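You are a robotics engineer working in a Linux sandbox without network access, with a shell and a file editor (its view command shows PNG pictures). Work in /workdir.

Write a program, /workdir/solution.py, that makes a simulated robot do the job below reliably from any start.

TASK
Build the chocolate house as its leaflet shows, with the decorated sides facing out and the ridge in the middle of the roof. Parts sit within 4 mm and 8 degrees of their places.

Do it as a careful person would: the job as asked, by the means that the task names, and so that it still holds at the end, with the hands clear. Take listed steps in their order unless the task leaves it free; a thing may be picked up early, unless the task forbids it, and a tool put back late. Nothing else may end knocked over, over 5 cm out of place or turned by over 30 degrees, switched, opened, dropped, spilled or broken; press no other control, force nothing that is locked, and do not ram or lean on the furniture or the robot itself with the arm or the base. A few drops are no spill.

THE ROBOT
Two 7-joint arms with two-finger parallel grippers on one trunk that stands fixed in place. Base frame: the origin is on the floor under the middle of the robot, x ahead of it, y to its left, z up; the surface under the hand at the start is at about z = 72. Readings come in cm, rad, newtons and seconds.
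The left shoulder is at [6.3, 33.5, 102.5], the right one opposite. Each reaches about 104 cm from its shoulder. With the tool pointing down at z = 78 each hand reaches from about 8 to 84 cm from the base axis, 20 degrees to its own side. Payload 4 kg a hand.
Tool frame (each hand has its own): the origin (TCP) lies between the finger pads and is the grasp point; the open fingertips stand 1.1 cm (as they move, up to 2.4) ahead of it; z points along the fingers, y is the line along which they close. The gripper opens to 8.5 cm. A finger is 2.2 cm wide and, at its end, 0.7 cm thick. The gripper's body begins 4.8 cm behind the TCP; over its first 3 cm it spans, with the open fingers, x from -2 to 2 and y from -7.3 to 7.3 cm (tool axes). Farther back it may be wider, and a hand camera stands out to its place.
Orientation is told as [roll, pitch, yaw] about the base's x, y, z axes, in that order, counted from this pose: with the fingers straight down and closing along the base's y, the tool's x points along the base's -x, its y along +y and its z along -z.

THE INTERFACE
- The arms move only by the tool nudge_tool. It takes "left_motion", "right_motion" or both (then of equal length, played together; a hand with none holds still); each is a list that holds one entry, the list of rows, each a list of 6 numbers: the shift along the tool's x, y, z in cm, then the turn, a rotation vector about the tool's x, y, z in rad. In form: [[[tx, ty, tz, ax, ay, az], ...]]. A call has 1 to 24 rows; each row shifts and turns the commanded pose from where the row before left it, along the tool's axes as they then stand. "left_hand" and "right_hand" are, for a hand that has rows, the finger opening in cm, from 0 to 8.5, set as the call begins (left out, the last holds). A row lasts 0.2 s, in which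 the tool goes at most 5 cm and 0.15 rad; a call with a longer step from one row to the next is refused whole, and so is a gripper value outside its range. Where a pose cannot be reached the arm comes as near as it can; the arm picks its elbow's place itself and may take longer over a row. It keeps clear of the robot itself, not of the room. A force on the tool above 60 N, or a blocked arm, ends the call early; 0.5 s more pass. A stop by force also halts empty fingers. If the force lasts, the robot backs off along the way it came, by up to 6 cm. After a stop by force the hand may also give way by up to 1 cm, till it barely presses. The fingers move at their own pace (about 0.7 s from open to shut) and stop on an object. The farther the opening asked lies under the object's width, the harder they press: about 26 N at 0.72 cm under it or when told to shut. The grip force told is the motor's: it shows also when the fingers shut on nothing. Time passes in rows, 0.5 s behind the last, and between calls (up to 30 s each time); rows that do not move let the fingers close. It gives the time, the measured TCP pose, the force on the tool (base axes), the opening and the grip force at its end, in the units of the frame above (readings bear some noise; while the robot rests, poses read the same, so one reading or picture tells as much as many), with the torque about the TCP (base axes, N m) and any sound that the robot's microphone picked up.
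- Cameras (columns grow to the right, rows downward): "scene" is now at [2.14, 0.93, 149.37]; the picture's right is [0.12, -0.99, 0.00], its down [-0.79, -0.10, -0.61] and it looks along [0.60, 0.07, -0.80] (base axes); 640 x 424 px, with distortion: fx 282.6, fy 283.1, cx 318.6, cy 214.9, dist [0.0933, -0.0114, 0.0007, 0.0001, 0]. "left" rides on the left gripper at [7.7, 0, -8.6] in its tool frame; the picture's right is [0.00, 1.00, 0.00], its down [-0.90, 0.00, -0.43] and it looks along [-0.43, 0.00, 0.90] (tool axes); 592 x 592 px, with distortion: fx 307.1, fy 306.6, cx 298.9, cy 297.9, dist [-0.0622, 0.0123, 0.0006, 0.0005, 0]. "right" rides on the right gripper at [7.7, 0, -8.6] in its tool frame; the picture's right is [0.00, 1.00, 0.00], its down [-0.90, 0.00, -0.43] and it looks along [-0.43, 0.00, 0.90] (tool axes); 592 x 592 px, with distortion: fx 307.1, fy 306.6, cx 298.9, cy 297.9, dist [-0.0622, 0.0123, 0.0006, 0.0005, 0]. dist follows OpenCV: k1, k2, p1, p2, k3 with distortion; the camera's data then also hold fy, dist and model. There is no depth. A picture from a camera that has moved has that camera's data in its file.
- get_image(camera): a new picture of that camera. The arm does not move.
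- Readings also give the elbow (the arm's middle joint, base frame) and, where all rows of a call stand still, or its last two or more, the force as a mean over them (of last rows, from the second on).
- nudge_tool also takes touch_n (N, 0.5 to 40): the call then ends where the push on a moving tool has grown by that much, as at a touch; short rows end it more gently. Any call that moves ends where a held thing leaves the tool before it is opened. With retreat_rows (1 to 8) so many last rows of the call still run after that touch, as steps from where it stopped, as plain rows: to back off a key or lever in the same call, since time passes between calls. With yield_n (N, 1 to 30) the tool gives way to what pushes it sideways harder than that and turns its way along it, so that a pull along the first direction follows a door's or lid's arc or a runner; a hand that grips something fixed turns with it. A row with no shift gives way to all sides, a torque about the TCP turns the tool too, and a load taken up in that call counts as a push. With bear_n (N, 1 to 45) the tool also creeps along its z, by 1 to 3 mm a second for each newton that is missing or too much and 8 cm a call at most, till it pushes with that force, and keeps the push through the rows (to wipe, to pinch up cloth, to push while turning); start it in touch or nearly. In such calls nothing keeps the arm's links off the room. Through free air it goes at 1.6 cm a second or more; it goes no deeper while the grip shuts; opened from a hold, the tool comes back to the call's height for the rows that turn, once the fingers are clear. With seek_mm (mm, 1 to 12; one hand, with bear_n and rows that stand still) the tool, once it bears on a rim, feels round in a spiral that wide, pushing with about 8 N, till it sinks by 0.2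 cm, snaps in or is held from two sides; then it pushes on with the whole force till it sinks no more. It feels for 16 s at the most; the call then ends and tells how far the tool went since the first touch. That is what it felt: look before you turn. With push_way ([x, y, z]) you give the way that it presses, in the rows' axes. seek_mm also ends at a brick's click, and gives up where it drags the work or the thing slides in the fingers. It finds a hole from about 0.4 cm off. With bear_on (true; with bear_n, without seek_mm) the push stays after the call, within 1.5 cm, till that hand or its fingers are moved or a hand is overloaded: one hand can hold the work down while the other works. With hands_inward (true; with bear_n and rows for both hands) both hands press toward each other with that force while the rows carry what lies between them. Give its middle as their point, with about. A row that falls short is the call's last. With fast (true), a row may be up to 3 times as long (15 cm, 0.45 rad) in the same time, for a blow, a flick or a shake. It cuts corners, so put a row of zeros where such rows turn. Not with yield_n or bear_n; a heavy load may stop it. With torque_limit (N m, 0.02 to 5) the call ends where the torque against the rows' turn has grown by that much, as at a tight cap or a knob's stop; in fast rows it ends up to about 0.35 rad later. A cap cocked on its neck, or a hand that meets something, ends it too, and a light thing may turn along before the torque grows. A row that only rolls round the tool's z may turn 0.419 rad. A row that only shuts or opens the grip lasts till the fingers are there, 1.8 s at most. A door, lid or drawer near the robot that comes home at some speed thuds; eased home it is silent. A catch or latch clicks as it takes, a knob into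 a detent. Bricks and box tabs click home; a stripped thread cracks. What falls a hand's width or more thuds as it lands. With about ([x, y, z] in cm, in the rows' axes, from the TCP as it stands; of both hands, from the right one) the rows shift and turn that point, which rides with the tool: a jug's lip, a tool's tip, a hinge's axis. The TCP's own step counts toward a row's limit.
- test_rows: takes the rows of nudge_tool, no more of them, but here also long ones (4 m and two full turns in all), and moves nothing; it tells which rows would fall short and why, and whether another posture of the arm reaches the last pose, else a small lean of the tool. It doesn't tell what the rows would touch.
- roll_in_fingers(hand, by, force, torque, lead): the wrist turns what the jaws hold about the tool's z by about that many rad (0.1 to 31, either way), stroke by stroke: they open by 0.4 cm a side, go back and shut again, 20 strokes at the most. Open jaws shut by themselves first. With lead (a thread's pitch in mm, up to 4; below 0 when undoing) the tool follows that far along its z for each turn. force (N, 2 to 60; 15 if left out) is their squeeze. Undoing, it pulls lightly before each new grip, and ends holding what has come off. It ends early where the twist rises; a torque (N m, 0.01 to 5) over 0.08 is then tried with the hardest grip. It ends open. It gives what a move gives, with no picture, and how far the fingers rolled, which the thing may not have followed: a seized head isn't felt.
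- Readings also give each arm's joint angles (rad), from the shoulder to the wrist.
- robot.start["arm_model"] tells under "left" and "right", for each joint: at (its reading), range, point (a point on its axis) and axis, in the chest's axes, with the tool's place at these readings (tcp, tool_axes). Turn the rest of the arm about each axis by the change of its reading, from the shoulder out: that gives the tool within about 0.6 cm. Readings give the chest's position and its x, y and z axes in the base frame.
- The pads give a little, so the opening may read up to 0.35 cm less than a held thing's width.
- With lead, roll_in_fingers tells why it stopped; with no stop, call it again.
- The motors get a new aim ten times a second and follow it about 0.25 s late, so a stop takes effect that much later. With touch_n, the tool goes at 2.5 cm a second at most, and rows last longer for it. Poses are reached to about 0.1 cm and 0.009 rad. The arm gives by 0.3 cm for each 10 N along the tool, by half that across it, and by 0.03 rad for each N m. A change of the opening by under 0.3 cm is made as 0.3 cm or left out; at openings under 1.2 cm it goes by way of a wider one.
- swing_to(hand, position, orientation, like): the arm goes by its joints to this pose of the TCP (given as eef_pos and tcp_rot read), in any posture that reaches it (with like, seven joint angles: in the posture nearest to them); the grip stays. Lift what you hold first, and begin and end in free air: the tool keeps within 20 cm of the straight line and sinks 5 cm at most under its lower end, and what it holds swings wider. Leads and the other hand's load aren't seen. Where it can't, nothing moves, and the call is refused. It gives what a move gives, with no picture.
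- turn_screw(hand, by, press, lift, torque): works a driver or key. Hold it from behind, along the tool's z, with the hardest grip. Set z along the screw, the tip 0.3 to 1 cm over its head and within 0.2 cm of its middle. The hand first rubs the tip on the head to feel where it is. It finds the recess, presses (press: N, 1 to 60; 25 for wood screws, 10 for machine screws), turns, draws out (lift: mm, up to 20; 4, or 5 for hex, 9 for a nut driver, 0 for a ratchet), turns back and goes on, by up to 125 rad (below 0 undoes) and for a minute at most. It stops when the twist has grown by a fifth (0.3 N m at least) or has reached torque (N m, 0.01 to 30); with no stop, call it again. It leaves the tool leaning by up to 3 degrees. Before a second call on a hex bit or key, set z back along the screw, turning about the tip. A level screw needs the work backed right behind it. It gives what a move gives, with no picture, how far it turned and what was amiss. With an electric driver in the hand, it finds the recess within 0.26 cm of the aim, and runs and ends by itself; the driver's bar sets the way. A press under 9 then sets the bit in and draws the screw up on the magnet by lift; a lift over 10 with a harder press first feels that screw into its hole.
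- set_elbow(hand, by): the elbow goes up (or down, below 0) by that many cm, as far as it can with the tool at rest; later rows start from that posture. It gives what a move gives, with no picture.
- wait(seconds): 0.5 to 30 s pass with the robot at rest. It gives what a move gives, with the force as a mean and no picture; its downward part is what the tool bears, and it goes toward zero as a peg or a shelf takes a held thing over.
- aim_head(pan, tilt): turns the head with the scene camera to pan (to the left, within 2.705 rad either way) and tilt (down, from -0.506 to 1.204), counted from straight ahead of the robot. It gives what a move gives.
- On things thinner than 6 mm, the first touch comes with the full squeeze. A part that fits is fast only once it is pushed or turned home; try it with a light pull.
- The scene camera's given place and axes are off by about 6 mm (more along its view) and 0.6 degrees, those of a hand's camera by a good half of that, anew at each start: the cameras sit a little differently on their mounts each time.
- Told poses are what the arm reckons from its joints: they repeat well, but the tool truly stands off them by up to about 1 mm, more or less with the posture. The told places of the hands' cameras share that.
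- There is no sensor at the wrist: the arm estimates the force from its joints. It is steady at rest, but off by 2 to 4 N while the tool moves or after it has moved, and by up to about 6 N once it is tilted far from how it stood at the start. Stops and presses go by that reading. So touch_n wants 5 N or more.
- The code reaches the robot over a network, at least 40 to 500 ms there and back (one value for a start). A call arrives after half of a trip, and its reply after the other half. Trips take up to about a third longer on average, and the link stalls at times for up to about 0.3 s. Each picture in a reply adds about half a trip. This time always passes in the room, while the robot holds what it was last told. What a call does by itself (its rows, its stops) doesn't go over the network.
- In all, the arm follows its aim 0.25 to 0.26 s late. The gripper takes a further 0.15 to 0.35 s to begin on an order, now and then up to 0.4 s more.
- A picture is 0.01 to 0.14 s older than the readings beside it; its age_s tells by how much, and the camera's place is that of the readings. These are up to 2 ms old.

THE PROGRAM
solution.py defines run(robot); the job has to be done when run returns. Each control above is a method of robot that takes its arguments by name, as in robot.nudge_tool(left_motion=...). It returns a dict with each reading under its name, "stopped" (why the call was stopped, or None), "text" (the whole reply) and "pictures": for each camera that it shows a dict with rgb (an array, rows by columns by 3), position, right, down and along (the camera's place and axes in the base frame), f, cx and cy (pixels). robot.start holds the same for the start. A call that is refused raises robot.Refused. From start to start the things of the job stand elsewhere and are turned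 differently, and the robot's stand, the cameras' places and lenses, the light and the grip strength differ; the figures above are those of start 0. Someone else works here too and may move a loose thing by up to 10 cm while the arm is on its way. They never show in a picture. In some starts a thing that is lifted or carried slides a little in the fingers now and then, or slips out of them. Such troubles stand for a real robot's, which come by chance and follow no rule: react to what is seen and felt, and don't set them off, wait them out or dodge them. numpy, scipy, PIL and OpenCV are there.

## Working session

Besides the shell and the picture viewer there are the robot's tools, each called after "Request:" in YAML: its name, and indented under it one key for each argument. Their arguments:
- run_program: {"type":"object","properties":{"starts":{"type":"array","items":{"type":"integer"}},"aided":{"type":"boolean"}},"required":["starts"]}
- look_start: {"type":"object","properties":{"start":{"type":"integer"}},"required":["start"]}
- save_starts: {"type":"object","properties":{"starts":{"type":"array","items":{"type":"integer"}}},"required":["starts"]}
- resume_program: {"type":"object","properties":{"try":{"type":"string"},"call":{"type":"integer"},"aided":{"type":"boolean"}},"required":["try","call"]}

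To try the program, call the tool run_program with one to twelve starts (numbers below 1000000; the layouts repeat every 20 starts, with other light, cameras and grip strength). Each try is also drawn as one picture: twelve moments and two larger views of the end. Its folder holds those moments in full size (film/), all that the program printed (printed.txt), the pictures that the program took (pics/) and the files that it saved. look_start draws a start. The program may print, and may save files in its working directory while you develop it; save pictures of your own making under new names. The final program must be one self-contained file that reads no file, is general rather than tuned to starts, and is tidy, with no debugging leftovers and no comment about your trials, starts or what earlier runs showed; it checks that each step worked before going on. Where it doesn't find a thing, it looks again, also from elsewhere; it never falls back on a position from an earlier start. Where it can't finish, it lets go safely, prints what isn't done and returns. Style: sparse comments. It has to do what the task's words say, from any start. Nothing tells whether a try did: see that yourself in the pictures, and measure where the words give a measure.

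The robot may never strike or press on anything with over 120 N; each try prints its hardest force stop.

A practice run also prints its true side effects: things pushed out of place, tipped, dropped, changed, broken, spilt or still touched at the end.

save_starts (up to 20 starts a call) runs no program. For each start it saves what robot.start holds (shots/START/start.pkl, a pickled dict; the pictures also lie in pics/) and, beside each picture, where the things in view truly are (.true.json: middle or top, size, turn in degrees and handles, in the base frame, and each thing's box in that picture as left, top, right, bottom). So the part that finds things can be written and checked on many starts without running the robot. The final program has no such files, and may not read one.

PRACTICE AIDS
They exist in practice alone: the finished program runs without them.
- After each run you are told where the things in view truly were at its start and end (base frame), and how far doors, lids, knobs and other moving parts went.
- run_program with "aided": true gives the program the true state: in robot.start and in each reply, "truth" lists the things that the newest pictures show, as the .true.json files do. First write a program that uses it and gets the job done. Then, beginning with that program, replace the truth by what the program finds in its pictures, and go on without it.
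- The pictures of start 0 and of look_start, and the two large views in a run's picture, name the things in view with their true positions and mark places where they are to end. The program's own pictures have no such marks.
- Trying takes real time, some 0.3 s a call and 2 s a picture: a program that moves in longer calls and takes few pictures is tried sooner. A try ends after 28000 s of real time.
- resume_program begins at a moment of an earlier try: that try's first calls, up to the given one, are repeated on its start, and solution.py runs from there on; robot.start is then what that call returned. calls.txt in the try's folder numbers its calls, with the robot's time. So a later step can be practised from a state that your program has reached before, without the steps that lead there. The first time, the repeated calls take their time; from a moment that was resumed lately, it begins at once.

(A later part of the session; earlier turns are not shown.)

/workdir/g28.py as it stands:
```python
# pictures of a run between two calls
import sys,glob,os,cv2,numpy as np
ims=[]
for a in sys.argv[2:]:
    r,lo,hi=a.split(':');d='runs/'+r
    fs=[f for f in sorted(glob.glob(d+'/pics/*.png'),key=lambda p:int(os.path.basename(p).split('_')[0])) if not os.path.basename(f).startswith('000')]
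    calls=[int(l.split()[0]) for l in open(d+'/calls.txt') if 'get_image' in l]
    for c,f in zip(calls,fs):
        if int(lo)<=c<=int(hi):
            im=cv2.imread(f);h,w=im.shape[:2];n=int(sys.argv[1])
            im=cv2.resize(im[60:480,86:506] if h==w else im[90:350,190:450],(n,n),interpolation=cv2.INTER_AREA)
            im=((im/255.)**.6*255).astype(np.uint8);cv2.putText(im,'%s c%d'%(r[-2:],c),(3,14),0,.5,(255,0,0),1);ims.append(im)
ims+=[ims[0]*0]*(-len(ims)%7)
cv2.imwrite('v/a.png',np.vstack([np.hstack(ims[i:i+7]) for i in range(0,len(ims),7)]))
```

```bash
cd /workdir && for d in runs/024_start*; do echo "== $d printed: $(cat $d/printed.txt | wc -c)"; grep -E "wait|aim_head" $d/calls.txt | cut -c1-50 | tail -n +7 | tr '\n' ';' | cut -c1-900; echo; done; python3 g28.py 230 runs/024_start688:160:215 2>/dev/null || python3 g28.py 230 024_start688:160:215; cp v/a.png v/a1.png; cat src/d_plan.py
```

```text
== runs/024_start604 printed: 0

== runs/024_start625 printed: 0

== runs/024_start646 printed: 0

== runs/024_start667 printed: 0
183 339.5 s aim_head;415 790.0 s wait;418 795.5 s aim_head;512 970.1 s aim_head;

== runs/024_start688 printed: 119
120 240.0 s wait;127 256.1 s aim_head;193 423.8 s wait;199 435.5 s aim_head;210 494.0 s aim_head;212 496.0 s aim_head;223 554.6 s aim_head;234 612.3 s aim_head;245 671.5 s aim_head;247 673.5 s aim_head;258 730.6 s aim_head;269 784.4 s aim_head;280 838.1 s aim_head;282 840.1 s aim_head;293 893.2 s aim_head;304 945.6 s aim_head;315 996.8 s aim_head;317 998.8 s aim_head;

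== runs/024_start709 printed: 0

== runs/024_start730 printed: 0

== runs/024_start751 printed: 0

== runs/024_start773 printed: 0

== runs/024_start799 printed: 0
340 711.0 s wait;347 729.6 s aim_head;


# ---------------------------------------------------------------- planning

class Grip:
    """The tool's pose on a part, the width it closes to, and the shift that frees the fingers."""

    def __init__(self, tip, ahead, closing, width, away, play=1.4, cost=0.0, pinch=0):
        self.pose = frame(np.array([np.cross(closing, ahead), closing, ahead]).T, tip - fingertip(width) * ahead)
        self.width, self.opening = width, round(min(8.5, width + play), 1)
        self.away, self.cost = shift(*(away @ self.pose[:3, :3])), cost
        self.direction, self.pinch = tuple(self.pose[:3, 1:3].round(3).ravel() + 0.0), pinch


# For each part: the axis along which the fingers close, the width there, the middle of what they press on, and a cost.
# A tree's rim has twenty sides; it spins in the fingers unless they lie on its flats.
PINCHES = {
    "wall": [(Y, 0.6, (0, 0, 2.0), 0)],
    "gable": [(Y, 0.6, (0, 0, 4.0), 0)],
    "door": [(X, 2.8, (0, 0, 2.1), 0), (Y, 0.6, (0, 0, 2.0), 1.5)],
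    "roof slab": [(Y, 0.6, (0, 0, 2.0), 0)],
    "ridge": [(X, 2.2, (0, 0, 4.0), 0), (Y, 2.2, (0, 0, 4.0), 0)],
    "tree": [(turn("z", yaw)[:3, 0], 3.55, (0, 0, 1.2), 0) for yaw in (9, 99)],
    "fence": [(X, 6.2, (0, 0, 1.3), 0), (Y, 0.6, (0, 0, 1.0), 1.5)],
}
# More of them for parts that have fallen.
SPARE_PINCHES = {
    "wall": [(Z, 5.7, (0, 0, 2.05), 0), (X, 5.4, (0, 0, -0.3), 2)]
    + [p for k in (-1, 1) for p in ((Z, 5.7, (k * 1.8, 0, 2.05), 0.5), (Z, 4.77, (k * 4.0, 0, 2.52), 1.5),
                                    (Y, 0.6, (k * 2.5, 0, 2.0), 1))],
    "gable": [(X, 6.0, (0, 0, -0.4), 0)]
    + [p for k in (-1, 1) for p in ((unit(k * X - Z), 0.6, (k * 5.4, 0, 4.7), 3), (Y, 0.6, (k * 2.8, 0, 3.0), 1))],
    "door": [(X, 2.8, (0, 0, 1.0), 0.3), (Z, 5.07, (0, 0, 1.73), 1), (X, 2.0, (0, 0, -0.3), 2)],
    "roof slab": [(Z, 6.9, (x, 0, 2.65), abs(x) / 4) for x in (0, -2.5, 2.5, -5, 5)]
    + [(Y, 0.6, (x, 0, z), 1) for x, z in ((-2.5, 2.65), (2.5, 2.65), (0, 5.2), (0, -0.2))],
    "ridge": [(X, 3.85, (0, y, 0.1), 2) for y in (0, -4, 4)],
    "tree": [(turn("z", yaw)[:3, 0], 3.55, (0, 0, 1.2), 0) for yaw in range(27, 180, 18) if yaw != 99],
    "fence": [(Z, 3.7, (x, 0, 1.05), 1.5) for x in (-0.65, 0.65)] + [(X, 4.0, (0, 0, -0.3), 2)],
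}


def pad_contact(shape, grip):
    """The area with which the weaker pad lies on the part."""
    tip = fingertip(grip.width)
    pad = np.array(list(product(np.arange(-1, 1.05, 0.1), [0], tip - np.arange(0.05, 3.3, 0.1))))
    areas = []
    for side in (-1, 1):
        P = apply(grip.pose, pad + side * (grip.width / 2 - 0.15) * Y)
        inside = np.maximum.reduceat(P @ shape.planes[:, :3].T + shape.planes[:, 3], shape.starts, axis=1).min(1) < 0
        areas.append(0.01 * inside.sum() * (inside[pad[:, 2] > tip - 1.6].any()))
    return min(areas)


def tips(name, closing, middle, ahead, cost, fallen):
    """Places for the fingertips when they come to the pinch along ahead, and the way on which they leave."""
    across = np.cross(closing, ahead)
    if closing is Y and name in TAB_LENGTH:
        outline = middle - ahead * (20 - SHAPES[name].cast(middle - 20 * ahead, ahead[None])[0][0])
        depths = (3.0, 2.0, 1.2) if fallen else [1.4 if cost else 3.0] * int(ahead[2] < 0.3)
        return [outline + depth * ahead for depth in depths], (4 + abs(ahead[0])) * Z if ahead[2] < -0.7 else -4.5 * ahead
    places = [middle + a * ahead + b * across for a in (1.3, 0.9, 0.5, 0.2) for b in (0, -0.7, 0.7)]
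    if fallen and name in TAB_LENGTH and abs(ahead[1]) > 0.4:
        # For a plate that lies flat, the fingertips' leading corner stops short of its far face.
        places += [middle + np.sign(ahead[1]) * (depth * Y - 1.1 * np.sign(across[1]) * across) + b * np.cross(closing, Y)
                   for depth in (0.22, 0.1, -0.04) for b in (0, -0.45, 0.45, -0.9, 0.9)]
    return places, 3.5 * Z if ahead[2] < -0.95 else -3.5 * ahead


@lru_cache(maxsize=None)
def grips(name, fallen=False):
    shape, found = SHAPES[name], []
    for k, (closing, width, middle, cost) in enumerate(PINCHES[name] + SPARE_PINCHES[name] * fallen):
        for degrees in (*range(-180, 180, 15), -8, 8):
            ahead = Rot.from_rotvec(np.radians(degrees) * closing).apply(Y if closing[2] else -Z).round(9)
            places, away = tips(name, closing, np.array(middle), ahead, cost, fallen)
            for tip in places:
                grip = Grip(tip, ahead, closing, width, away)
                area = pad_contact(shape, grip)
                if area > 0.17 and gap(gripper(round(width + 0.3, 1)), grip.pose, shape, np.eye(4), 0.2) > 0.1:
                    total = cost + 0.8 / area + 0.3 * abs((tip - middle) @ np.cross(closing, ahead))
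                    found += [Grip(tip, ahead, side * closing, width, away, play, total + 2 * (1.4 - play), k)
                              for side in (-1, 1) for play in (1.4, 0.7)[:1 + fallen]]
    return sorted(found, key=lambda grip: grip.cost)


def best_few(name, count, usable):
    """Of all the grips on a part, the best few usable ones for each pinch and direction."""
    found, counts = [], Counter()
    for grip in grips(name, True):
        if counts[grip.direction, grip.pinch] < count and usable(grip):
            counts[grip.direction, grip.pinch] += 1
            found.append(grip)
    return found


def free_grips(part, obstacles):
    """The grips on a loose part for which there is room."""
    def usable(grip):
        T = part.pose @ grip.pose
        return T[2, 2] < -0.1 and all(clearance([(gripper(w), T)], obstacles, 0.1) > 0.05 for w in (grip.opening, grip.width))

    return best_few(part.name, 3, usable)


@lru_cache(maxsize=None)
def top_grips(name):
    """The grips that leave the part's foot free."""
    return best_few(name, 3, lambda grip: grip.pose[2, 2] < -0.6 and grip.opening > grip.width + 1
                    and apply(grip.pose, gripper(grip.width).corners)[:, 2].min() > 0.1)


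def takeovers(name, hold, width):
    """The grips with which a part can be taken from a hand that stands at hold in the part's frame."""
    return (g for g in top_grips(name) if gap(gripper(g.opening), [g.pose, g.pose @ g.away], gripper(width), hold, 0.6) >= 0.5)


class Seat:
    """A pose on a board in which a part is to be let go, and the pose it then comes to rest in.
    Place is the place in the house that it fills, if any."""

    def __init__(self, board, local, rest, place=None, slotted=True, lead=(0, 0, 0), cost=0.0):
        self.board, self.local, self.rest, self.place = board, local, rest, place
        self.slotted, self.lead, self.cost = slotted, np.array(lead), cost

    @property
    def pose(self):
        return self.board.pose @ self.local

    @property
    def hover(self):
        return raised(self.pose, 1.25 if self.slotted else 0.9)

    @property
    def entry(self):
        return shift(*(self.board.pose[:3, :3] @ self.lead)) @ raised(self.hover, 0.3)


def seats(base, place, leans=(0,)):
    name, T = PLACES[place]
    if name == "roof slab":
        return [Seat(base, T @ propped(a) @ F, T @ F, place, False, cost=a / 40)
                for a in (0, 10, 21, 27, 33) for F in (np.eye(4), flipped(name, "y"))]
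    lead = 0.6 * unit((T[:3, 3] - HOUSE_Y * Y) * (1, 1, 0))
    return [Seat(base, S @ turn("x", lean), S, place, name != "ridge", lead, abs(lean) / 2)
            for S in (T @ turn("z", a) for a in SYMMETRY.get(name, [0])) for lean in (leans if name in TAB_LENGTH else [0])]


def spare_seats(part, things):
    """The free slots of the holders that take the part, to grip it anew there."""
    found = []
    for holder in things:
        for name, x, y in STOCK.get(holder.name, []):
            fits = name == part.name or TAB_LENGTH.get(part.name, 99) < TAB_LENGTH.get(name, 0)
            if fits and not any(t.parent is holder and near(t.local, spot(x, y), 2, 360) for t in things):
                found += [Seat(holder, spot(x, y, a), spot(x, y, a), cost=4.0) for a in SYMMETRY.get(part.name, (0, 180))]
    return found


def niches(part, base, things):
    """The poses in which the part would rest in the house or in a holder, where no other is."""
    found = [seat for place, (name, _) in enumerate(PLACES) if name == part.name for seat in seats(base, place) if not seat.cost]
    poses = [seat.board.pose @ seat.rest for seat in found + spare_seats(part, things)]
    return [T for T in poses if all(norm(apply(T, part.shape.centre) - t.middle) > 2 for t in things)]


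def effort(arm, poses):
    """Joint angles for the tool's poses, and how awkward each is."""
    lean = np.degrees(np.arccos(np.clip(-poses[:, 2, 2], -1, 1)))
    q, margin = np.zeros((len(poses), 7)), np.zeros(len(poses))
    if (lean < 100).any():
        q[lean < 100], margin[lean < 100] = arm.solve(poses[lean < 100])
    cost = (lean / 50) ** 2 + 12 * np.maximum(0, 0.45 - margin) ** 2 + 3 * np.maximum(0, q[:, 0] - 0.6) ** 2
    return q, np.where(margin > 0.05, cost, np.inf)


def squeeze_cost(arm, T, beyond, grip, q, obstacles):
    """What it costs to work at T: the open fingers come or go there, and the tool also passes the poses beyond."""
    way = np.array([T, *between(T, T @ grip.away, 3), *beyond])
    room = clearance([(gripper(grip.width), T), (gripper(grip.opening), way)], obstacles, 0.7)
    if room < 0.05:
        return np.inf
    joints, margin = arm.solve(way[[0, 3, -1]], q)
    if margin.min() < 0.03 or clearance(arm.bodies(T, joints[0])[-2:], obstacles, 0.7) < 0.5:
        return np.inf
    return 4 * (0.7 - room) ** 2


def cheapest(bounds, extra):
    """The index and total of the least bounds[index] + extra(index), asking for as few extras as it can."""
    best, least = None, np.inf
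    for flat in np.argsort(bounds, axis=None):
        index = np.unravel_index(flat, bounds.shape)
        if bounds[index] >= least - 0.1:
            break
        total = bounds[index] + extra(*index)
        if total < least:
            best, least = index, total
    return best, least


def meetings(arm, obstacles):
    """Poses in free air, with joint angles and cost, in which the arm can hold its part out to the other hand."""
    shape, in_hand = arm.load
    turns = Rot.random(500, random_state=0).as_matrix()
    starts = np.array([frame(R, (x, 0, TABLE_Z + 19)) @ shift(*-shape.centre) for R in turns for x in (40, 48)])
    tools = starts @ inv(in_hand)
    inward = -tools[:, 1, 2] * arm.outward
    starts, tools = starts[inward > 0.3], tools[inward > 0.3]
    q, cost = effort(arm, tools)
    good = (k for k in np.argsort(cost)
            if cost[k] < 4 and clearance(arm.bodies(tools[k], q[k], load=arm.load), obstacles, 3) >= 3)
    return [(starts[k], q[k], cost[k]) for k in islice(good, 60)]


def covered(part, things):
    """Whether something rests on the part."""
    lifted = [raised(part.pose, height) for height in (0.4, 0.8, 1.2)]
    return any(gap(part.shape, lifted, t.shape, t.pose, 0.1) < min(0, gap(part.shape, part.pose, t.shape, t.pose, 0.1)) - 0.15
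               for t in things if t.name in PINCHES)


class Plan:
    """A grip with which the arm gets a part from where it is, even the other hand, to one of the seats.
    Without seats, it is a grip to pick the part up and hand it over."""

    def __init__(self, arm, part, choices, obstacles):
        self.arm, self.part, self.cost, self.watched = arm, part, np.inf, False
        held, giver = arm.held is part, arm.other if arm.other.held is part else None
        others = [t for t in obstacles if t is not part]
        options = [arm.grip] if held else free_grips(part, others) if part.loose else grips(part.name)
        if giver:
            hold = inv(part.pose) @ giver.pose
            options = list(takeovers(part.name, hold, giver.grip.width))
            starts = meetings(giver, others)
        elif not held and covered(part, others):
            return
        else:
            # A plate has play in its slot: leaning it there gives the arm some more reach.
            leans = (0, -4, 4, -7, 7) if part.name in ("gable", "roof slab") and part.root.name in STOCK else (0,)
            starts = [(part.pose @ turn("x", lean), lean, abs(lean) / 4) for lean in leans]
        if not options or not starts:
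            return
        G = np.array([inv(part.pose) @ arm.pose] if held else [g.pose for g in options])
        _, kinds, alike = np.unique([g.direction for g in options], True, True, axis=0)

        def efforts(poses):
            q, cost = effort(arm, (np.array(poses)[:, None] @ G[kinds]).reshape(-1, 4, 4))
            return q.reshape(len(poses), -1, 7)[:, alike.ravel()], cost.reshape(len(poses), -1)[:, alike.ravel()]

        @lru_cache(maxsize=None)
        def picking(k, g):
            T, q = starts[k][0] @ G[g], pick_q[k, g]
            if giver:
                arms = ghosts(giver.bodies(starts[k][0] @ hold, starts[k][1]))
                return squeeze_cost(arm, T, [T @ shift(z=-8)], options[g], q, others + arms)
            return 0.0 if held else squeeze_cost(arm, T, [raised(T, 1.5)], options[g], q, others)

        @lru_cache(maxsize=None)
        def putting(s, g):
            if not choices:
                return 0.0 if any(takeovers(part.name, G[g], options[g].width)) else np.inf
            seat = choices[s]
            eye = apply(seat.hover @ G[g], arm.camera[:3, 3])
            sight = apply(seat.hover, part.shape.centre) - eye
            blind = trace([(t.shape, t.pose) for t in others], eye, unit(sight)[None])[1][0] < norm(sight)
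            return 1.5 * blind + squeeze_cost(arm, seat.pose @ G[g], [seat.entry @ G[g]], options[g], put_q[s, g], others)

        pick_q, pick = (arm.joints[None, None], np.zeros((1, 1))) if held else efforts([start[0] for start in starts])
        put_q, put = efforts([seat.pose for seat in choices]) if choices else (pick_q[:1], np.zeros((1, len(G))))
        pick = pick + [g.cost for g in options] + [[start[2]] for start in starts]
        for ahead in part.tried:
            pick += 2 * ((part.pose @ G)[:, :3, 2] @ ahead > 0.9)
        put = put + ([[seat.cost] for seat in choices] or 0) + abs(part.pose[1, 3] - arm.points[1, 1]) / 40

        def extra(k, s, g):
            return picking(k, g) + putting(s, g) if picking(k, g) < np.inf else np.inf

        best, self.cost = cheapest(pick[:, None] + put, extra)
        if best:
            k, s, g = best
            self.grip, self.seat = options[g], choices[s] if choices else None
            self.pick_q, self.put_q = pick_q[k, g], put_q[s, g]
            self.lean, self.meeting = (0, (starts[k][0] @ hold, starts[k][1])) if giver else (starts[k][1], None)


def ghosts(bodies):
    return [Thing("ghost", poses[0], shape=shape) for shape, poses in bodies]


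def exits(arm, T, q, obstacles, berth, opening=None, height=0.0):
    """Poses in free air that the tool gets to in a straight line from T, those nearest to the height first."""
    ahead = np.arctan2(*(arm.points[1] - T[:3, 3])[1::-1])
    sideways = [(0, 0)] + [(r * np.cos(ahead + a), r * np.sin(ahead + a))
                           for r, angles in ((3.5, (0, 1, -1, 2, -2, 3)), (8, (0, 1, -1)), (14, (0,))) for a in angles]
    steps = sorted(((*side, up) for side in sideways for up in (0, 2.5, 5, 8, 11, 15, 20)),
                   key=lambda s: 1.5 * norm(s[:2]) + abs(s[2] - height) + 9 * (s[2] < height))
    ends = np.array([shift(*step) @ T for step in steps])
    needed = min(0.4, clearance(arm.bodies(T, q, opening, arm.load), obstacles, 0.5) - 0.05)
    for end, joints, margin in zip(ends, *arm.solve(ends, q)):
        if margin > 0 and clearance(arm.bodies(end, joints, opening, arm.load), obstacles, berth) >= berth:
            way = between(T, end, int(apart(T, end)[0]) + 1)
            if clearance(arm.bodies(way, [q, joints], opening, arm.load), obstacles, 0.5) >= needed:
                yield end, joints


def sweep(arm, start, q0, end, q1):
    """The tool's poses, and the joint angles, on the way by the joints from one posture to another."""
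    count = int(max(apart(start, end)[0] / 1.9, apart(start, end)[1] / 3.8, abs(q1 - q0).max() / 0.065)) + 1
    share = np.arange(count + 1)[:, None] / count
    q = q0 + share * (q1 - q0)
    T = arm.forward(q)[0]
    a, b = untwist(inv(T[0]) @ start), untwist(inv(T[-1]) @ end)
    return np.array([t @ twist(a + s * (b - a)) for t, s in zip(T, share)]), q


def route(arm, goal, q, obstacles, opening=None):
    """A clear way through free air from near the tool to near the goal, and the posture at its end."""
    berth = 1.5 if arm.held else 2.5
    if clearance(arm.bodies(goal, q, opening, arm.load), obstacles, 0.5) < 0.5:
        return None
    outs = list(islice(exits(arm, arm.pose, arm.joints, obstacles, berth), 0, 24, 3))
    ins = list(islice(exits(arm, goal, q, obstacles, berth, opening), 0, 24, 3))

    def length(A, B):
        """With a part in the hand, a step toward the table's front edge counts more."""
        return apart(A, B)[0] + 2 * max(0, (A - B)[0, 3]) * bool(arm.held)

    pairs = sorted(product(outs, ins), key=lambda p: length(arm.pose, p[0][0]) + length(goal, p[1][0]))
    stops = np.array([shift(x, y * arm.outward, z) @ arm.pose for y in (15, 30, 0) for z in (0, 12) for x in (0, -12, 12)])
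    detours = [[(T, joints)] for T, joints, margin in zip(stops, *arm.solve(stops, arm.joints)) if margin > 0.05]
    for via, count in [([], 64), ([(arm.parked, arm.PARKED)], 24)] + [(via, 3) for via in detours]:
        for out, into in pairs[:count]:
            stops = [out, *via, into]
            poses, joints = (np.concatenate(a) for a in zip(*[sweep(arm, *a, *b) for a, b in zip(stops, stops[1:])]))
            if clearance(arm.bodies(poses, joints, opening, arm.load), obstacles, berth) >= berth - 0.3:
                return np.array([*poses[:-1:2], poses[-1]]), into[1]
    return None


def viewpoints(arm, target, distances, elevations):
    """Poses of the tool from which its camera sees the target beside the fingers, the easiest first."""
    poses = np.array([shift(*target) @ turn("z", azimuth) @ turn("y", -90 - elevation) @ turn("z", roll)
                      @ shift(z=-distance) @ turn("x", -12) @ inv(arm.camera)
                      for azimuth, elevation, distance, roll in product(
                          range(0, 360, 20), elevations, distances, range(0, 360, 90))])
    q, cost = effort(arm, poses)
    return [(poses[k], q[k], cost[k]) for k in np.argsort(cost) if cost[k] < np.inf]
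```

View /workdir/v/a1.png

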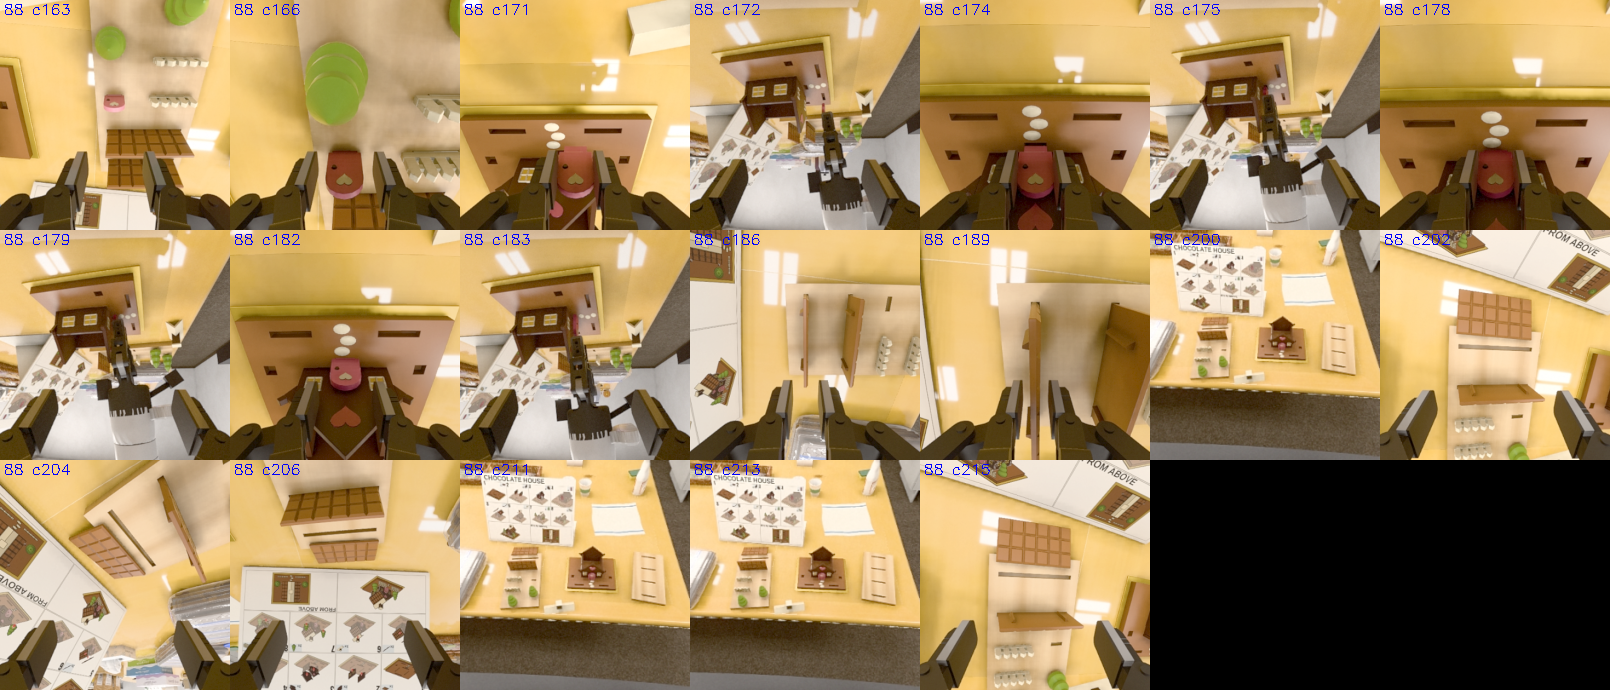

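```bash
cd /workdir && cat src/a_geom.py && cat dv.py && sed -n 1,58p src/c_arm.py
```

```text
"""Builds the chocolate house: finds the parts by fitting their models to the camera pictures,
plans a grip and a way for each, and sets it into its place. Lengths are in cm."""
from collections import Counter
from contextlib import suppress
from copy import copy
from functools import lru_cache
from itertools import islice, product

import cv2
import numpy as np
from numpy.linalg import inv, norm
from scipy.linalg import eigh
from scipy.ndimage import gaussian_filter, gaussian_filter1d
from scipy.optimize import least_squares
from scipy.spatial import ConvexHull
from scipy.spatial.transform import Rotation as Rot

TABLE_Z = 72.0
TAB, SHOULDER = 0.8, 0.13
X, Y, Z = np.eye(3)
DOWN = np.diag([-1.0, 1.0, -1.0])


class Trouble(Exception):
    """A step did not work and has to be tried anew."""


class Stuck(Exception):
    """The job cannot be finished."""


# ---------------------------------------------------------------- poses

def shift(x=0.0, y=0.0, z=0.0):
    T = np.eye(4)
    T[:3, 3] = x, y, z
    return T


def frame(R, p=(0, 0, 0)):
    T = shift(*p)
    T[:3, :3] = R
    return T


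def turn(axis, degrees):
    return frame(Rot.from_euler(axis, degrees, degrees=True).as_matrix())


def spot(x, y, yaw=0.0, z=0.0):
    return shift(x, y, z) @ turn("z", yaw)


def twist(v):
    return frame(cv2.Rodrigues(np.array(v[3:], float))[0], v[:3])


def untwist(T):
    return np.r_[T[:3, 3], Rot.from_matrix(T[:3, :3]).as_rotvec()]


def apply(T, P):
    return np.asarray(P, float) @ T[:3, :3].T + T[:3, 3]


def undone(poses):
    U = np.zeros_like(poses) + np.eye(4)
    U[..., :3, :3] = poses[..., :3, :3].swapaxes(-1, -2)
    U[..., :3, 3:] = -U[..., :3, :3] @ poses[..., :3, 3:]
    return U


def spread_over(poses, P):
    """The points as they lie at each of the poses."""
    return (P @ poses[:, :3, :3].transpose(0, 2, 1) + poses[:, None, :3, 3]).reshape(-1, 3)


def apart(A, B):
    """Distance and angle (degrees) between two poses."""
    v = untwist(inv(A) @ B)
    return norm(v[:3]), np.degrees(norm(v[3:]))


def near(A, B, distance, degrees):
    return all(np.less(apart(A, B), (distance, degrees)))


def first(items):
    return items[0]


def unit(V):
    return V / (norm(V, axis=-1, keepdims=True) + 1e-12)


def raised(T, height):
    return shift(z=height) @ T


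def between(A, B, count):
    """So many poses on the straight way from A to B, with B as the last."""
    v = untwist(inv(A) @ B)
    return np.array([A @ twist(v * k / count) for k in range(1, count + 1)])


# ---------------------------------------------------------------- models

TABLE, DARK, MILK, BASE, SLOT, GOLD, WOOD, CREAM, GREEN, PINK, WINDOW, PAPER, ROBOT, UNKNOWN = range(14)


class Shape:
    """A union of convex solids, each given as (material, corner points)."""

    def __init__(self, solids, spacing=0.4):
        planes, points, tangents = [], [], []
        for _, V in solids:
            V = np.asarray(V, float)
            hull = ConvexHull(V)
            faces = hull.equations[np.unique(hull.equations.round(4) + 0.0, axis=0, return_index=True)[1]]
            planes.append(faces)
            V = V[hull.vertices]
            on = abs(V @ faces[:, :3].T + faces[:, 3]) < 1e-4
            for i, j in zip(*np.nonzero(np.triu(on.astype(int) @ on.T >= 2, 1))):
                length = norm(V[j] - V[i])
                if length > 0.25:
                    n = max(1, round(length / spacing))
                    points.append(V[i] + ((np.arange(n) + 0.5) / n)[:, None] * (V[j] - V[i]))
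                    tangents.append(np.tile((V[j] - V[i]) / length, (n, 1)))
        self.hulls = [(faces, np.min(V, 0), np.max(V, 0)) for faces, (_, V) in zip(planes, solids)]
        self.materials = np.array([m for m, _ in solids])
        self.planes = np.vstack(planes)
        self.owner = np.repeat(np.arange(len(planes)), [len(p) for p in planes])
        self.starts = np.searchsorted(self.owner, np.arange(len(planes)))
        self.points, self.tangents = np.vstack(points), np.vstack(tangents)
        self.corners = np.vstack([V for _, V in solids])
        self.skin = np.vstack([self.corners, self.points[::2]])
        self.low, self.high = self.corners.min(0), self.corners.max(0)
        self.centre = (self.low + self.high) / 2
        self.radius = norm(self.corners - self.centre, axis=1).max()

    def cast(self, origin, rays):
        """Depth, material and normal where each ray first meets the shape."""
        along = rays @ self.planes[:, :3].T
        along[along == 0] = 1e-12
        t = -(self.planes[:, :3] @ origin + self.planes[:, 3]) / along
        entering = np.where(along < 0, t, -np.inf)
        enter = np.maximum.reduceat(entering, self.starts, axis=1)
        leave = np.minimum.reduceat(np.where(along > 0, t, np.inf), self.starts, axis=1)
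        enter[(enter > leave) | (enter < 0.5)] = np.inf
        solid = enter.argmin(1)
        face = np.where(self.owner == solid[:, None], entering, -np.inf).argmax(1)
        return enter.min(1), self.materials[solid], self.planes[face, :3]

    def distance(self, P, limit):
        """A lower bound of the least distance of the points from the shape, up to limit."""
        P = P[((P > self.low - limit) & (P < self.high + limit)).all(1)]
        for planes, low, high in self.hulls if len(P) else []:
            boxed = np.maximum(low - P, P - high).max(1)
            near = boxed < limit
            if near.any():
                limit = min(limit, np.maximum(boxed[near], (P[near] @ planes[:, :3].T + planes[:, 3]).max(1)).min())
        return limit


def box(material, xs, ys, zs):
    return material, list(product(xs, ys, zs))


def sheet(material, outline, ys=(-0.3, 0.3)):
    return material, [(x, y, z) for x, z in outline for y in ys]


def mirrored(outline):
    return outline + [(-x, z) for x, z in outline]


def lathe(material, profile, sides=16, x=0.0, y=0.0, squash=1.0):
    angles = np.arange(sides) * 2 * np.pi / sides
    return material, [(x + r * np.cos(a), y + squash * r * np.sin(a), z) for r, z in profile for a in angles]


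def slot(x, y, length, width=0.7):
    return box(SLOT, (x - length / 2, x + length / 2), (y - width / 2, y + width / 2), (-0.01, 0.003))


def tab(material, length):
    return material, [(x * (length / 2 - cut), y * (0.3 - cut), z) for x, y in product((-1, 1), repeat=2)
                      for cut, z in ((0.15, -TAB), (0, -0.66), (0, SHOULDER))]


def heart(material, tip, size):
    return sheet(material, [(x * size, tip + z * size) for x, z in mirrored([(1, 1.35), (1, 1.65), (0.6, 1.95)]) + [(0, 0)]],
                 (-0.33, -0.29))


def windows(x, half, zs):
    return [box(WINDOW, (s * x - half, s * x + half), (-0.33, -0.29), zs) for s in (-1, 1)]


# A board's origin is the middle of its top. A part's origin is the middle of the line on which it
# stands; its decorated side faces -y.
HOUSE_Y, APEX, EAVE = 2.0, 9.6, 4.95
SHAPES = {
    "base": Shape(
        [box(BASE, (-10.3, 10.3), (-8.3, 8.3), (-1.3, 0)), box(GOLD, (-11.3, 11.3), (-9.3, 9.3), (-1.6, -1.3)),
         slot(0, 6.7, 6.1), slot(0, -2.7, 6.1), slot(0, -3.85, 2.1)]
        + [s for k in (-1, 1) for s in (slot(k * 4.2, 2, 0.7, 5.5), slot(k * 8.2, -2.6, 1.3, 1.3),
                                        slot(k * 5.2, -6.9, 4.1))]
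        + [lathe(CREAM, [(0.8, 0), (0.8, 0.06)], 12, x, y, 0.67) for x, y in ((0.3, -5), (-0.3, -6.2), (0.3, -7.4))]),
    "wall holder": Shape([box(WOOD, (-6.5, 6.5), (-13, 13), (-1.6, 0)), slot(0, 10.5, 6.1), slot(0, 3.5, 6.1),
                          slot(0, -3.5, 5.5), slot(0, -10.5, 5.5)]),
    "roof holder": Shape([box(WOOD, (-7.5, 7.5), (-14, 14), (-1.6, 0)), slot(0, 11, 12.1), slot(0, 4.5, 12.1),
                          slot(4.8, -1.4, 2.1), slot(-3.2, -1.4, 4.1), slot(-3.2, -6.6, 4.1),
                          slot(5.2, -8.5, 1.3, 1.3), slot(-2.5, -12.2, 1.3, 1.3)]),
    "wall": Shape([sheet(DARK, mirrored([(4.3, SHOULDER), (4.3, 4.9)])), tab(DARK, 5.4)] + windows(2.1, 1.2, (1.42, 3.56))),
    "gable": Shape(
        [sheet(DARK, mirrored([(4.5, SHOULDER), (4.5, 5.1)]) + [(0, APEX)]), tab(DARK, 6.0), heart(PINK, 5.35, 1.08)]
        + [sheet(DARK, [(k * x, z) for x, z in outline]) for k in (-1, 1) for outline in (
            [(4.5, 3.0), (5.35, 4.25), (4.5, 5.1)], [(5.35, 4.25), (5.85, 4.75), (5.45, 5.15), (EAVE, APEX - EAVE)])]
        + windows(3.0, 0.8, (1.57, 3.73))),
    "door": Shape([sheet(PINK, mirrored([(1.4, SHOULDER)] + [(1.4 * np.cos(a), 2.87 + 1.4 * np.sin(a))
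                                                             for a in np.radians([0, 20, 40, 60, 80])])),
                   tab(PINK, 2.0), heart(CREAM, 2.55, 0.56)], 0.3),
    "roof slab": Shape([(MILK, [(k * x, y, z) for k in (-1, 1) for x, y, z in (
        (5.85, -0.3, -0.63), (5.85, -0.3, 5.95), (6, -0.15, -TAB), (6, -0.15, 6.1), (6, 0.15, -TAB), (6, 0.3, -0.65), (6, 0.3, 6.1))])]
                       + [(MILK, [(k * x, y, z) for x, y in ((3.87, 0.3), (4.35, 0.3), (4.0, 0.8), (3.87, 0.8))
                                  for z in (0.9, 4.4)]) for k in (-1, 1)]),
    "ridge": Shape([sheet(CREAM, [(0, 1.55), (0, 2.02), (k * 1.94, 0.08), (k * 1.9, 0), (k * 1.55, 0)], (-6, 6))
                    for k in (-1, 1)]
                   + [sheet(DARK, [(0, 1.9), (k, 1.0), (k, 4.1), (0, 4.1)], (-1, 1)) for k in (-1, 1)]
                   + [box(CREAM, (-1.12, 1.12), (-1.12, 1.12), (4.1, 4.4))]),
    "tree": Shape([(DARK, [(x * r, y * r, z) for x, y in product((-1, 1), repeat=2)
                           for r, z in ((0.45, -TAB), (0.6, -0.6), (0.6, 0.8))]),
                   lathe(GREEN, [(1.8, 0.7), (1.8, 1.55), (1.25, 2.6)], 20),
                   lathe(GREEN, [(1.45, 2.6), (1.45, 3.4), (0.8, 4.55)]),
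                   lathe(GREEN, [(1.05, 4.55), (1.05, 5.12), (0.1, 6.5)])], 0.3),
    "fence": Shape([sheet(CREAM, mirrored([(3.1, SHOULDER), (3.1, 0.84)])), tab(CREAM, 4.0),
                    box(CREAM, (-2.6, 2.6), (-0.2, 0.2), (1.55, 1.9))]
                   + [sheet(CREAM, [(x + u, z) for u, z in mirrored([(0.45, 0.84), (0.45, 2.5)]) + [(0, 3.0)]])
                      for x in (-2.6, -1.3, 0, 1.3, 2.6)]),
    "leaflet": Shape([(PAPER, [(x, y, z) for x in (-21, 21) for y, z in ((-9.65, 0), (-0.1, 26.5), (9.65, 0))])], 1.0),
}
STOCK = {
    "wall holder": [("wall", 0, -10.5), ("wall", 0, -3.5), ("gable", 0, 3.5), ("gable", 0, 10.5)],
    "roof holder": [("roof slab", 0, 4.5), ("roof slab", 0, 11), ("door", 4.8, -1.4), ("fence", -3.2, -1.4),
                    ("fence", -3.2, -6.6), ("tree", 5.2, -8.5), ("tree", -2.5, -12.2)],
}
TAB_LENGTH = {"wall": 5.4, "gable": 6.0, "roof slab": 12.0, "door": 2.0, "fence": 4.0}
SYMMETRY = {"tree": (0, 90, 180, 270), "fence": (0, 180), "ridge": (0, 180)}

# The steps of the leaflet, with the places of the parts on the base.
ON_ROOF = shift(0, -EAVE, APEX - EAVE) @ turn("x", -45) @ shift(0, -0.3, TAB)
STEPS = [
    ("wall", [spot(4.2, HOUSE_Y, 90), spot(-4.2, HOUSE_Y, -90)]),
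    ("gable", [spot(0, 6.7, 180), spot(0, -2.7)]),
    ("door", [spot(0, -3.85)]),
    ("roof slab", [spot(0, HOUSE_Y, yaw) @ ON_ROOF for yaw in (90, -90)]),
    ("ridge", [spot(0, HOUSE_Y, 0, APEX + 0.6 * np.sqrt(2) - 1.5)]),
    ("tree", [spot(8.2, -2.6), spot(-8.2, -2.6)]),
    ("fence", [spot(5.2, -6.9), spot(-5.2, -6.9)]),
]
PLACES = [(name, T) for name, poses in STEPS for T in poses]


def flipped(name, axis):
    """A half turn of a part that keeps its middle plane and the middle of its outline."""
    middle = shift(z=SHAPES[name].centre[2])
    return middle @ turn(axis, 180) @ inv(middle)


def propped(degrees):
    """A slab turned up from the roof by so much, with its lower edge still in the gables' hooks."""
    return shift(0, 0.3, 0.6 * np.sin(np.radians(degrees)) - TAB) @ turn("x", degrees) @ shift(0, -0.3, TAB)


def postures(shape, fallen):
    """Ways in which a thing can be on a flat top, with its middle over the origin."""
    ups = [up for up in product((-1, 0, 1), repeat=3) if 0 < np.abs(up).sum() < 3] if fallen else [Z]
    turns = [frame(Rot.align_vectors(Z, unit(np.array(up)))[0].as_matrix()) for up in ups]
    return [shift(*-apply(T, shape.centre)[:2], -apply(T, shape.corners)[:, 2].min()) @ T for T in turns]


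def fingertip(opening):
    """How far the fingertips stand ahead of the TCP."""
    return np.sqrt(5.715 ** 2 - (opening / 2 - 0.49) ** 2) - 3.2


@lru_cache(maxsize=None)
def gripper(opening):
    y, z = opening / 2, fingertip(opening)
    elbow = (6.0 + 0.08 * opening, -5.4 - 0.26 * opening)
    links = [
        (1.1, [(y, z), (y + 0.7, z), (y, z - 3.75), (y + 0.7, z - 3.75)]),
        (0.75, [(y + 0.7, z - 0.6), (y + 1.3, z - 0.7), (y + 0.7, z - 3.9), (y + 1.5, z - 3.9)]),
        (1.6, [(y + 0.1, z - 3.95), (y + 1.9, z - 3.95), (y + 3.2, z - 5.0), (y + 2.6, z - 6.0), (y + 0.1, z - 5.3)]),
        (1.95, [(y + 0.1, z - 5.0), (y + 1.5, z - 5.0), (0.6, -7.7), (2.0, -8.3)]),
        (1.9, [(y + 2.0, z - 5.6), (y + 3.2, z - 5.0), (elbow[0] + 0.6, elbow[1]), (elbow[0], elbow[1] - 1.0),
               (elbow[0] - 0.8, elbow[1])]),
        (0.6, [(3.0, -8.0), (3.0, -9.5), (elbow[0], elbow[1] - 0.8), (elbow[0] - 1.2, elbow[1] + 1.0)])]
    solids = [(ROBOT, [(x, k * v, w) for x in (-half, half) for v, w in outline]) for half, outline in links for k in (-1, 1)]
    solids += [lathe(ROBOT, [(2.2, -6.4), (3.9, -8.0), (3.9, -14.5)], 10, squash=1.1),
               box(ROBOT, (-2.0, 2.0), (-2.6, 2.6), (-8.0, -5.2)),
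               box(ROBOT, (-6.3, -3.0), (-1.6, 1.6), (-11.5, -6.3)),
               sheet(ROBOT, [(6.2, -9.3), (9.2, -7.9), (10.7, -11.0), (7.6, -12.4), (3.7, -12.6)], (-1.6, 1.6)),
               lathe(ROBOT, [(4.6, -14.5), (4.6, -35.0)], 8),
               box(ROBOT, (0, 8.0), (-5.0, 5.0), (-19.0, -14.0))]
    return Shape(solids, 0.6)


class Thing:
    """Something with a pose relative to what carries it."""

    def __init__(self, name, local, parent=None, shape=None, berth=0.0):
        self.name, self.local, self.parent = name, local, parent
        self.shape = shape or SHAPES.get(name)
        self.berth, self.lost, self.tried = berth, False, []

    @property
    def pose(self):
        return self.local if self.parent is None else self.parent.pose @ self.local

    def set_down(self, pose):
        """The thing lies at the pose from now on, on a spot of the table of its own."""
        self.parent = Thing("spot", spot(*apply(pose, self.shape.centre)[:2], z=TABLE_Z))
        self.local = inv(self.parent.local) @ pose

    @property
    def loose(self):
        return self.root.name == "spot"

    @property
    def root(self):
        return self if self.parent is None else self.parent.root

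    @property
    def middle(self):
        return apply(self.pose, self.shape.centre)

    def rides_on(self, other):
        return self is other or (self.parent is not None and self.parent.rides_on(other))


def trace(bodies, origin, rays):
    """What each ray meets among the (shape, pose) bodies: index, depth, material and normal."""
    depth = np.where(rays[:, 2] < -0.02, (TABLE_Z - origin[2]) / np.minimum(rays[:, 2], -0.02), 1e4)
    material = np.where(depth < 1e4, TABLE, UNKNOWN)
    index, normal = np.full(len(rays), -1), np.tile(Z, (len(rays), 1))
    for k, (shape, T) in enumerate(bodies):
        to = apply(T, shape.centre) - origin
        near = np.nonzero(to @ to - np.maximum(rays @ to, 0) ** 2 < shape.radius ** 2)[0]
        for i in np.array_split(near, len(near) // 4000 + 1) if len(near) else []:
            t, m, n = shape.cast(apply(inv(T), origin), rays[i] @ T[:3, :3])
            hit = t < depth[i]
            i = i[hit]
            depth[i], material[i], index[i], normal[i] = t[hit], m[hit], k, n[hit] @ T[:3, :3].T
    return index, depth, material, normal


def gap(a, poses, b, B, limit):
    """The least clearance, up to limit, between shape a at any of the poses and shape b at pose B."""
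    T = inv(B) @ np.reshape(poses, (-1, 4, 4))
    centres = spread_over(T, a.centre[None])
    T = T[norm(centres - centres.clip(b.low, b.high), axis=1) < a.radius + limit]
    if not len(T):
        return limit
    return min(b.distance(spread_over(T, a.skin), limit), a.distance(spread_over(undone(T), b.skin), limit))


def clearance(bodies, obstacles, limit):
    """The least clearance, up to limit, of the (shape, poses) bodies from the table and the obstacles."""
    for shape, poses in bodies:
        limit = min(limit, spread_over(np.reshape(poses, (-1, 4, 4)), shape.corners)[:, 2].min() - TABLE_Z)
        for thing in obstacles:
            if limit > 0:
                limit = gap(shape, poses, thing.shape, thing.pose, limit + thing.berth) - thing.berth
    return limit
import pickle, json, time, os
for f in sorted(os.listdir('/workdir/src')):
    if f[0] in 'abcdefg' and f.endswith('.py'): exec(compile(open('/workdir/src/'+f).read(),f,'exec'))
Robot.scene=lambda s:s.room()
np.set_printoptions(precision=2,suppress=True,linewidth=180)
def loadp(p,mount=None):
    o=pickle.load(open(p,'rb')); pic=Picture(list(o['pictures'].values())[0],mount); pic.o=o; pic.cam=list(o['pictures'])[0]; return pic
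def save(n,im): cv2.imwrite(n,np.ascontiguousarray(np.clip(im,0,255).astype(np.uint8)[:,:,::-1]))
def tile(ims,n):
    h=max(i.shape[0] for i in ims);w=max(i.shape[1] for i in ims)
    ims=[np.pad(i,((0,h-i.shape[0]),(0,w-i.shape[1]),(0,0))) for i in ims];ims+=[ims[0]*0]*(-len(ims)%n)
    return np.vstack([np.hstack(ims[i:i+n]) for i in range(0,len(ims),n)])
def overlay(pic,scene,z=2,crop=None,g=.6,dots=None):
    H,W=pic.rgb.shape[:2];x0,y0,x1,y1=crop or (0,0,W,H)
    U,V=np.meshgrid(x0+(np.arange(int((x1-x0)*z))+.5)/z-.5,y0+(np.arange(int((y1-y0)*z))+.5)/z-.5);px=np.stack([U,V],-1)
    im=(np.clip(pic.sample(px),0,255)/255)**g*255
    if scene:
        idx,d,m,up=trace([(t.shape,t.pose) for t in scene],pic.pose[:3,3],pic.rays(px))
        L=(idx*100+m).reshape(U.shape);e=np.zeros(U.shape,bool);e[:-1]|=L[1:]!=L[:-1];e[:,:-1]|=L[:,1:]!=L[:,:-1]
        im[e]=im[e]*.3+np.array([0,255,255])*.7
    im=np.ascontiguousarray(im)
    if dots is not None:
        off,st=dots.measure(2)
        for p,o,s in zip(dots.pixels,off,st):
            cv2.circle(im,(int((p[0]-x0+.5)*z),int((p[1]-y0+.5)*z)),1,(0,255,0) if abs(o)<1 and s>3 else (255,0,0),-1)
    return im
def around(pic,P,r):
    c=pic.project(np.array(P,float));return (int(c[0]-r),int(c[1]-r),int(c[0]+r),int(c[1]+r))
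def world(truth):
    S=[]
    for t in truth:
        n=t['name'].replace('chocolate ','').replace('house ','')
        if n in('base','wall holder','roof holder','ridge','leaflet'):
            h=Thing(n,spot(*t['centre'][:2],t['yaw'],72-SHAPES[n].low[2]));S.append(h)
            S+=[Thing(k,spot(x,y),h) for k,x,y in STOCK.get(n,[])]
    return S
def alltruth(i):
    th={}
    for c in ['scene','left','right']:
        for t in json.load(open(f'/workdir/shots/{i}/pics/000_{c}.true.json'))['things']: th[(t['name'],tuple(t['centre']))]=t
    return list(th.values())
def handthing(st,h,w=None):
    g=Thing('hand',frame(Rot.from_euler('xyz',st[h+'_tcp_rot']).as_matrix()@DOWN,st[h+'_eef_pos']));g.shape=gripper(round(min(8.5,st[h+'_width']),1));return g

import glob,ast
class Run:
    def __init__(s,name):
        s.dir=name if name[0]=='/' else sorted(glob.glob(f'/workdir/runs/{name}*'))[0];s.snaps={};s.truth={}
        f=open(s.dir+'/snaps.pkl','rb')
        while True:
            try:n,tag,d=pickle.load(f)
            except Exception:break
            s.snaps[n]=(tag,d)
            if tag=='truth':
                d=dict(d['@dict']);s.truth[d['idx']]=ast.literal_eval(d['truth'])
        s.files=[p for p in sorted(glob.glob(s.dir+'/pics/*.png'),key=lambda p:int(os.path.basename(p).split('_')[0])) if not os.path.basename(p).startswith('000')]
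    def rgb(s,i): return cv2.imread(s.files[i-1])[:,:,::-1].astype(np.float32)
    def pic(s,i):
        d=json.load(open(s.files[i-1][:-4]+'.json'));d['rgb']=s.rgb(i);p=Picture(d);p.idx=i;return p
    def get(s,n):
        memo={}
        def un(o):
            if isinstance(o,tuple) and o and isinstance(o[0],str) and o[0][0]=='@':
                return SHAPES[o[1]] if o[0]=='@shape' else gripper(o[1]) if o[0]=='@gripper' else (s.rgb(o[1]) if o[1] else np.zeros((592,592,3),np.float32))
            if isinstance(o,dict):
                if id(o) in memo:return memo[id(o)]
                if '@set' in o:return {un(v) for v in o['@set']}
                if '@dict' in o:return {un(k):un(v) for k,v in o['@dict']}
                r=memo[id(o)]=object.__new__(globals()[o['@']])
                for k,v in o.items():
                    if k!='@':r.__dict__[k]=un(v)
                return r
            if isinstance(o,list):return [un(v) for v in o]
            return o
        k=un(s.snaps[n][1])
        for p in k.get('pictures',[]):
            if not hasattr(p,'bodies'): p.bodies=k['b'].arms[0].both() if 'b' in k else ()
        for t in k['b'].things if 'b' in k else []: t.__dict__.setdefault('tried',[])
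        return k
def vv(T):
    v=untwist(T);return "%s %s"%(v[:3],np.degrees(v[3:]).round(1))
def showfit(run,n,z=3,r=110,refit=True,full=False,g=.6):
    k=run.get(n);k.pop('call',0);st={x:x.local for x in k['free']}
    if refit:
        f=fit(**k);print(n,[(t.name,int(a),int(b)) for t,(a,b) in f.items() if b],[(x.name,vv(inv(st[x])@x.local)) for x in st])
    t=k['things'][0];ims=[]
    for p in k['pictures']:
        crop=None if full else around(p,apply(t.pose,t.shape.centre),r)
        ims.append(overlay(p,k['scene'],z,crop,g,Edges(p,k['things'],k['scene'])))
    return ims

# ---------------------------------------------------------------- arms

def limb(a, b, radius):
    ball = unit(np.array([v for v in product((-1, 0, 1), repeat=3) if np.abs(v).sum() in (1, 3)], float)) * radius
    return Shape([(ROBOT, np.vstack([a + ball, b + ball]))], 2.0)


class Arm:
    EASY = np.array([0, 0.5, 0, 1.5, 0, 1.0, 0])
    PARKED = np.array([-0.45, 0.1, 0, 1.75, 0, 1.29, 0])

    def __init__(self, robot, side):
        self.robot, self.side, self.other = robot, side, None
        start, model = robot.start, robot.start["arm_model"][side]
        chest = frame(np.array(start["chest axes"]).T, start["chest position"])
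        self.zero, self.limits = np.array(model["at"]), np.array(model["range"])
        self.points, self.axes = apply(chest, model["point"]), unit(np.array(model["axis"]) @ chest[:3, :3].T)
        self.screws = np.zeros((7, 4, 4))
        self.screws[:, :3, :3] = np.cross(np.eye(3), self.axes[:, None])
        self.screws[:, :3, 3] = np.cross(self.points, self.axes)
        self.tool = chest @ frame(Rot.from_matrix(np.array(model["tool_axes"]).T).as_matrix(), model["tcp"])
        self.links = [Thing("limb", np.eye(4), shape=limb(self.points[k], self.points[k + 2], 6.8), berth=1.0)
                      for k in (1, 3)]
        self.outward, self.parked = np.sign(self.points[1, 1]), self.forward(self.PARKED[None])[0][0]
        self.hand = Thing("hand", np.eye(4), berth=2.0)
        self.mount = Thing("mount", np.eye(4))
        self.held = self.grip = None
        self.calibrated = False
        self.read(start)
        self.lens = Picture(start["pictures"][side])
        self.camera = inv(self.pose) @ self.lens.told

    @property
    def pose(self):
        return self.hand.local

    def read(self, reply):
        turned, position, self.width, joints = (reply[f"{self.side}_{key}"] for key in (
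            "tcp_rot", "eef_pos", "width", "joint angles"))
        self.hand.local = frame(Rot.from_euler("xyz", turned).as_matrix() @ DOWN, position)
        self.hand.shape = gripper(round(float(np.clip(self.width, 0, 8.5)), 1))
        self.joints = np.array(joints)
        for link, M in zip(self.links, self.forward(self.joints[None])[1][0, [2, 4]]):
            link.local = M

    def forward(self, q):
        """The tool's pose at each set of joint angles, and how the links have moved."""
        angle = (q - self.zero)[..., None, None]
        M = np.eye(4) + np.sin(angle) * self.screws + (1 - np.cos(angle)) * (self.screws @ self.screws)
        for j in range(1, 7):
            M[:, j] = M[:, j - 1] @ M[:, j]
        return M[:, 6] @ self.tool, M

    def solve(self, poses, like=None):
        """Joint angles for each pose, and how far they are from their limits (below 0: out of reach)."""
        poses = np.reshape(poses, (-1, 4, 4))
        q = np.zeros((len(poses), 7)) + (self.EASY if like is None else like)
```

```bash
cd /workdir && python3 - <<'E'
import glob,os
d='runs/024_start667'
fs=[f for f in sorted(glob.glob(d+'/pics/*.png'),key=lambda p:int(os.path.basename(p).split('_')[0])) if not os.path.basename(f).startswith('000')]
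calls=[int(l.split()[0]) for l in open(d+'/calls.txt') if 'get_image' in l]
print(len(fs),len(calls))
print(' '.join('%d%s'%(c,os.path.basename(f).split('_')[1][0]) for c,f in zip(calls,fs)))
E
```

```text
266 266
8s 10s 12s 14s 16s 18l 20l 22l 26r 28r 30r 34s 37r 40r 45r 46l 48r 49l 52r 53l 56r 57l 61r 64r 69r 70l 72r 73l 76r 77l 80r 81l 86r 89r 95r 96l 98r 99l 102r 103l 106r 107l 111r 114r 120r 121l 129r 130l 132r 133l 137r 138l 142r 143l 147r 148l 152r 153l 157r 158l 160r 161l 165r 166l 168r 169l 173r 174l 176r 177l 184s 188r 189l 191r 192l 196r 197l 201r 202l 204r 205l 209r 210l 214r 215l 217r 218l 222r 223l 225r 226l 230r 231l 235r 236l 238r 239l 245r 246l 248r 249l 251r 252l 255r 256l 259r 260l 268l 271l 278l 279r 281l 282r 285l 286r 289l 290r 294l 297l 303l 304r 306l 307r 310l 311r 314l 315r 321l 324l 329l 330r 332l 333r 336l 337r 340l 341r 348r 351r 358r 359l 361r 362l 365r 366l 369r 370l 379l 382l 388l 389r 391l 392r 395l 396r 399l 400r 406l 409l 419s 422l 424l 426l 430l 433l 444l 445r 447l 448r 452l 453r 457l 458r 460l 461r 465l 466r 468l 469r 473l 474r 476l 477r 481l 482r 486l 487r 491l 492r 496l 497r 499l 500r 504l 505r 507l 508r 513s 517l 518r 520l 521r 523l 524r 528l 529r 533l 534r 536l 537r 541l 542r 544l 545r 549l 550r 552l 553r 557l 558r 562l 563r 567l 568r 572l 573r 575l 576r 580l 581r 583l 584r 590l 591r 593l 594r 596l 597r 600l 601r 604l 605r 610l 613l 619l 620r 622l 623r 626l 627r 630l 631r 636l 639l 644l 645r 647l 648r 651l 652r 655l 656r 664r 667r 671r 674r
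```

```bash
cd /workdir && python3 g28.py 230 024_start667:110:160 024_start667:184:200 024_start667:234:262; cp v/a.png v/a1.png;  python3 g28.py 230 024_start667:405:470 024_start667:580:606; cp v/a.png v/a2.png
```

```text
(no output)
```

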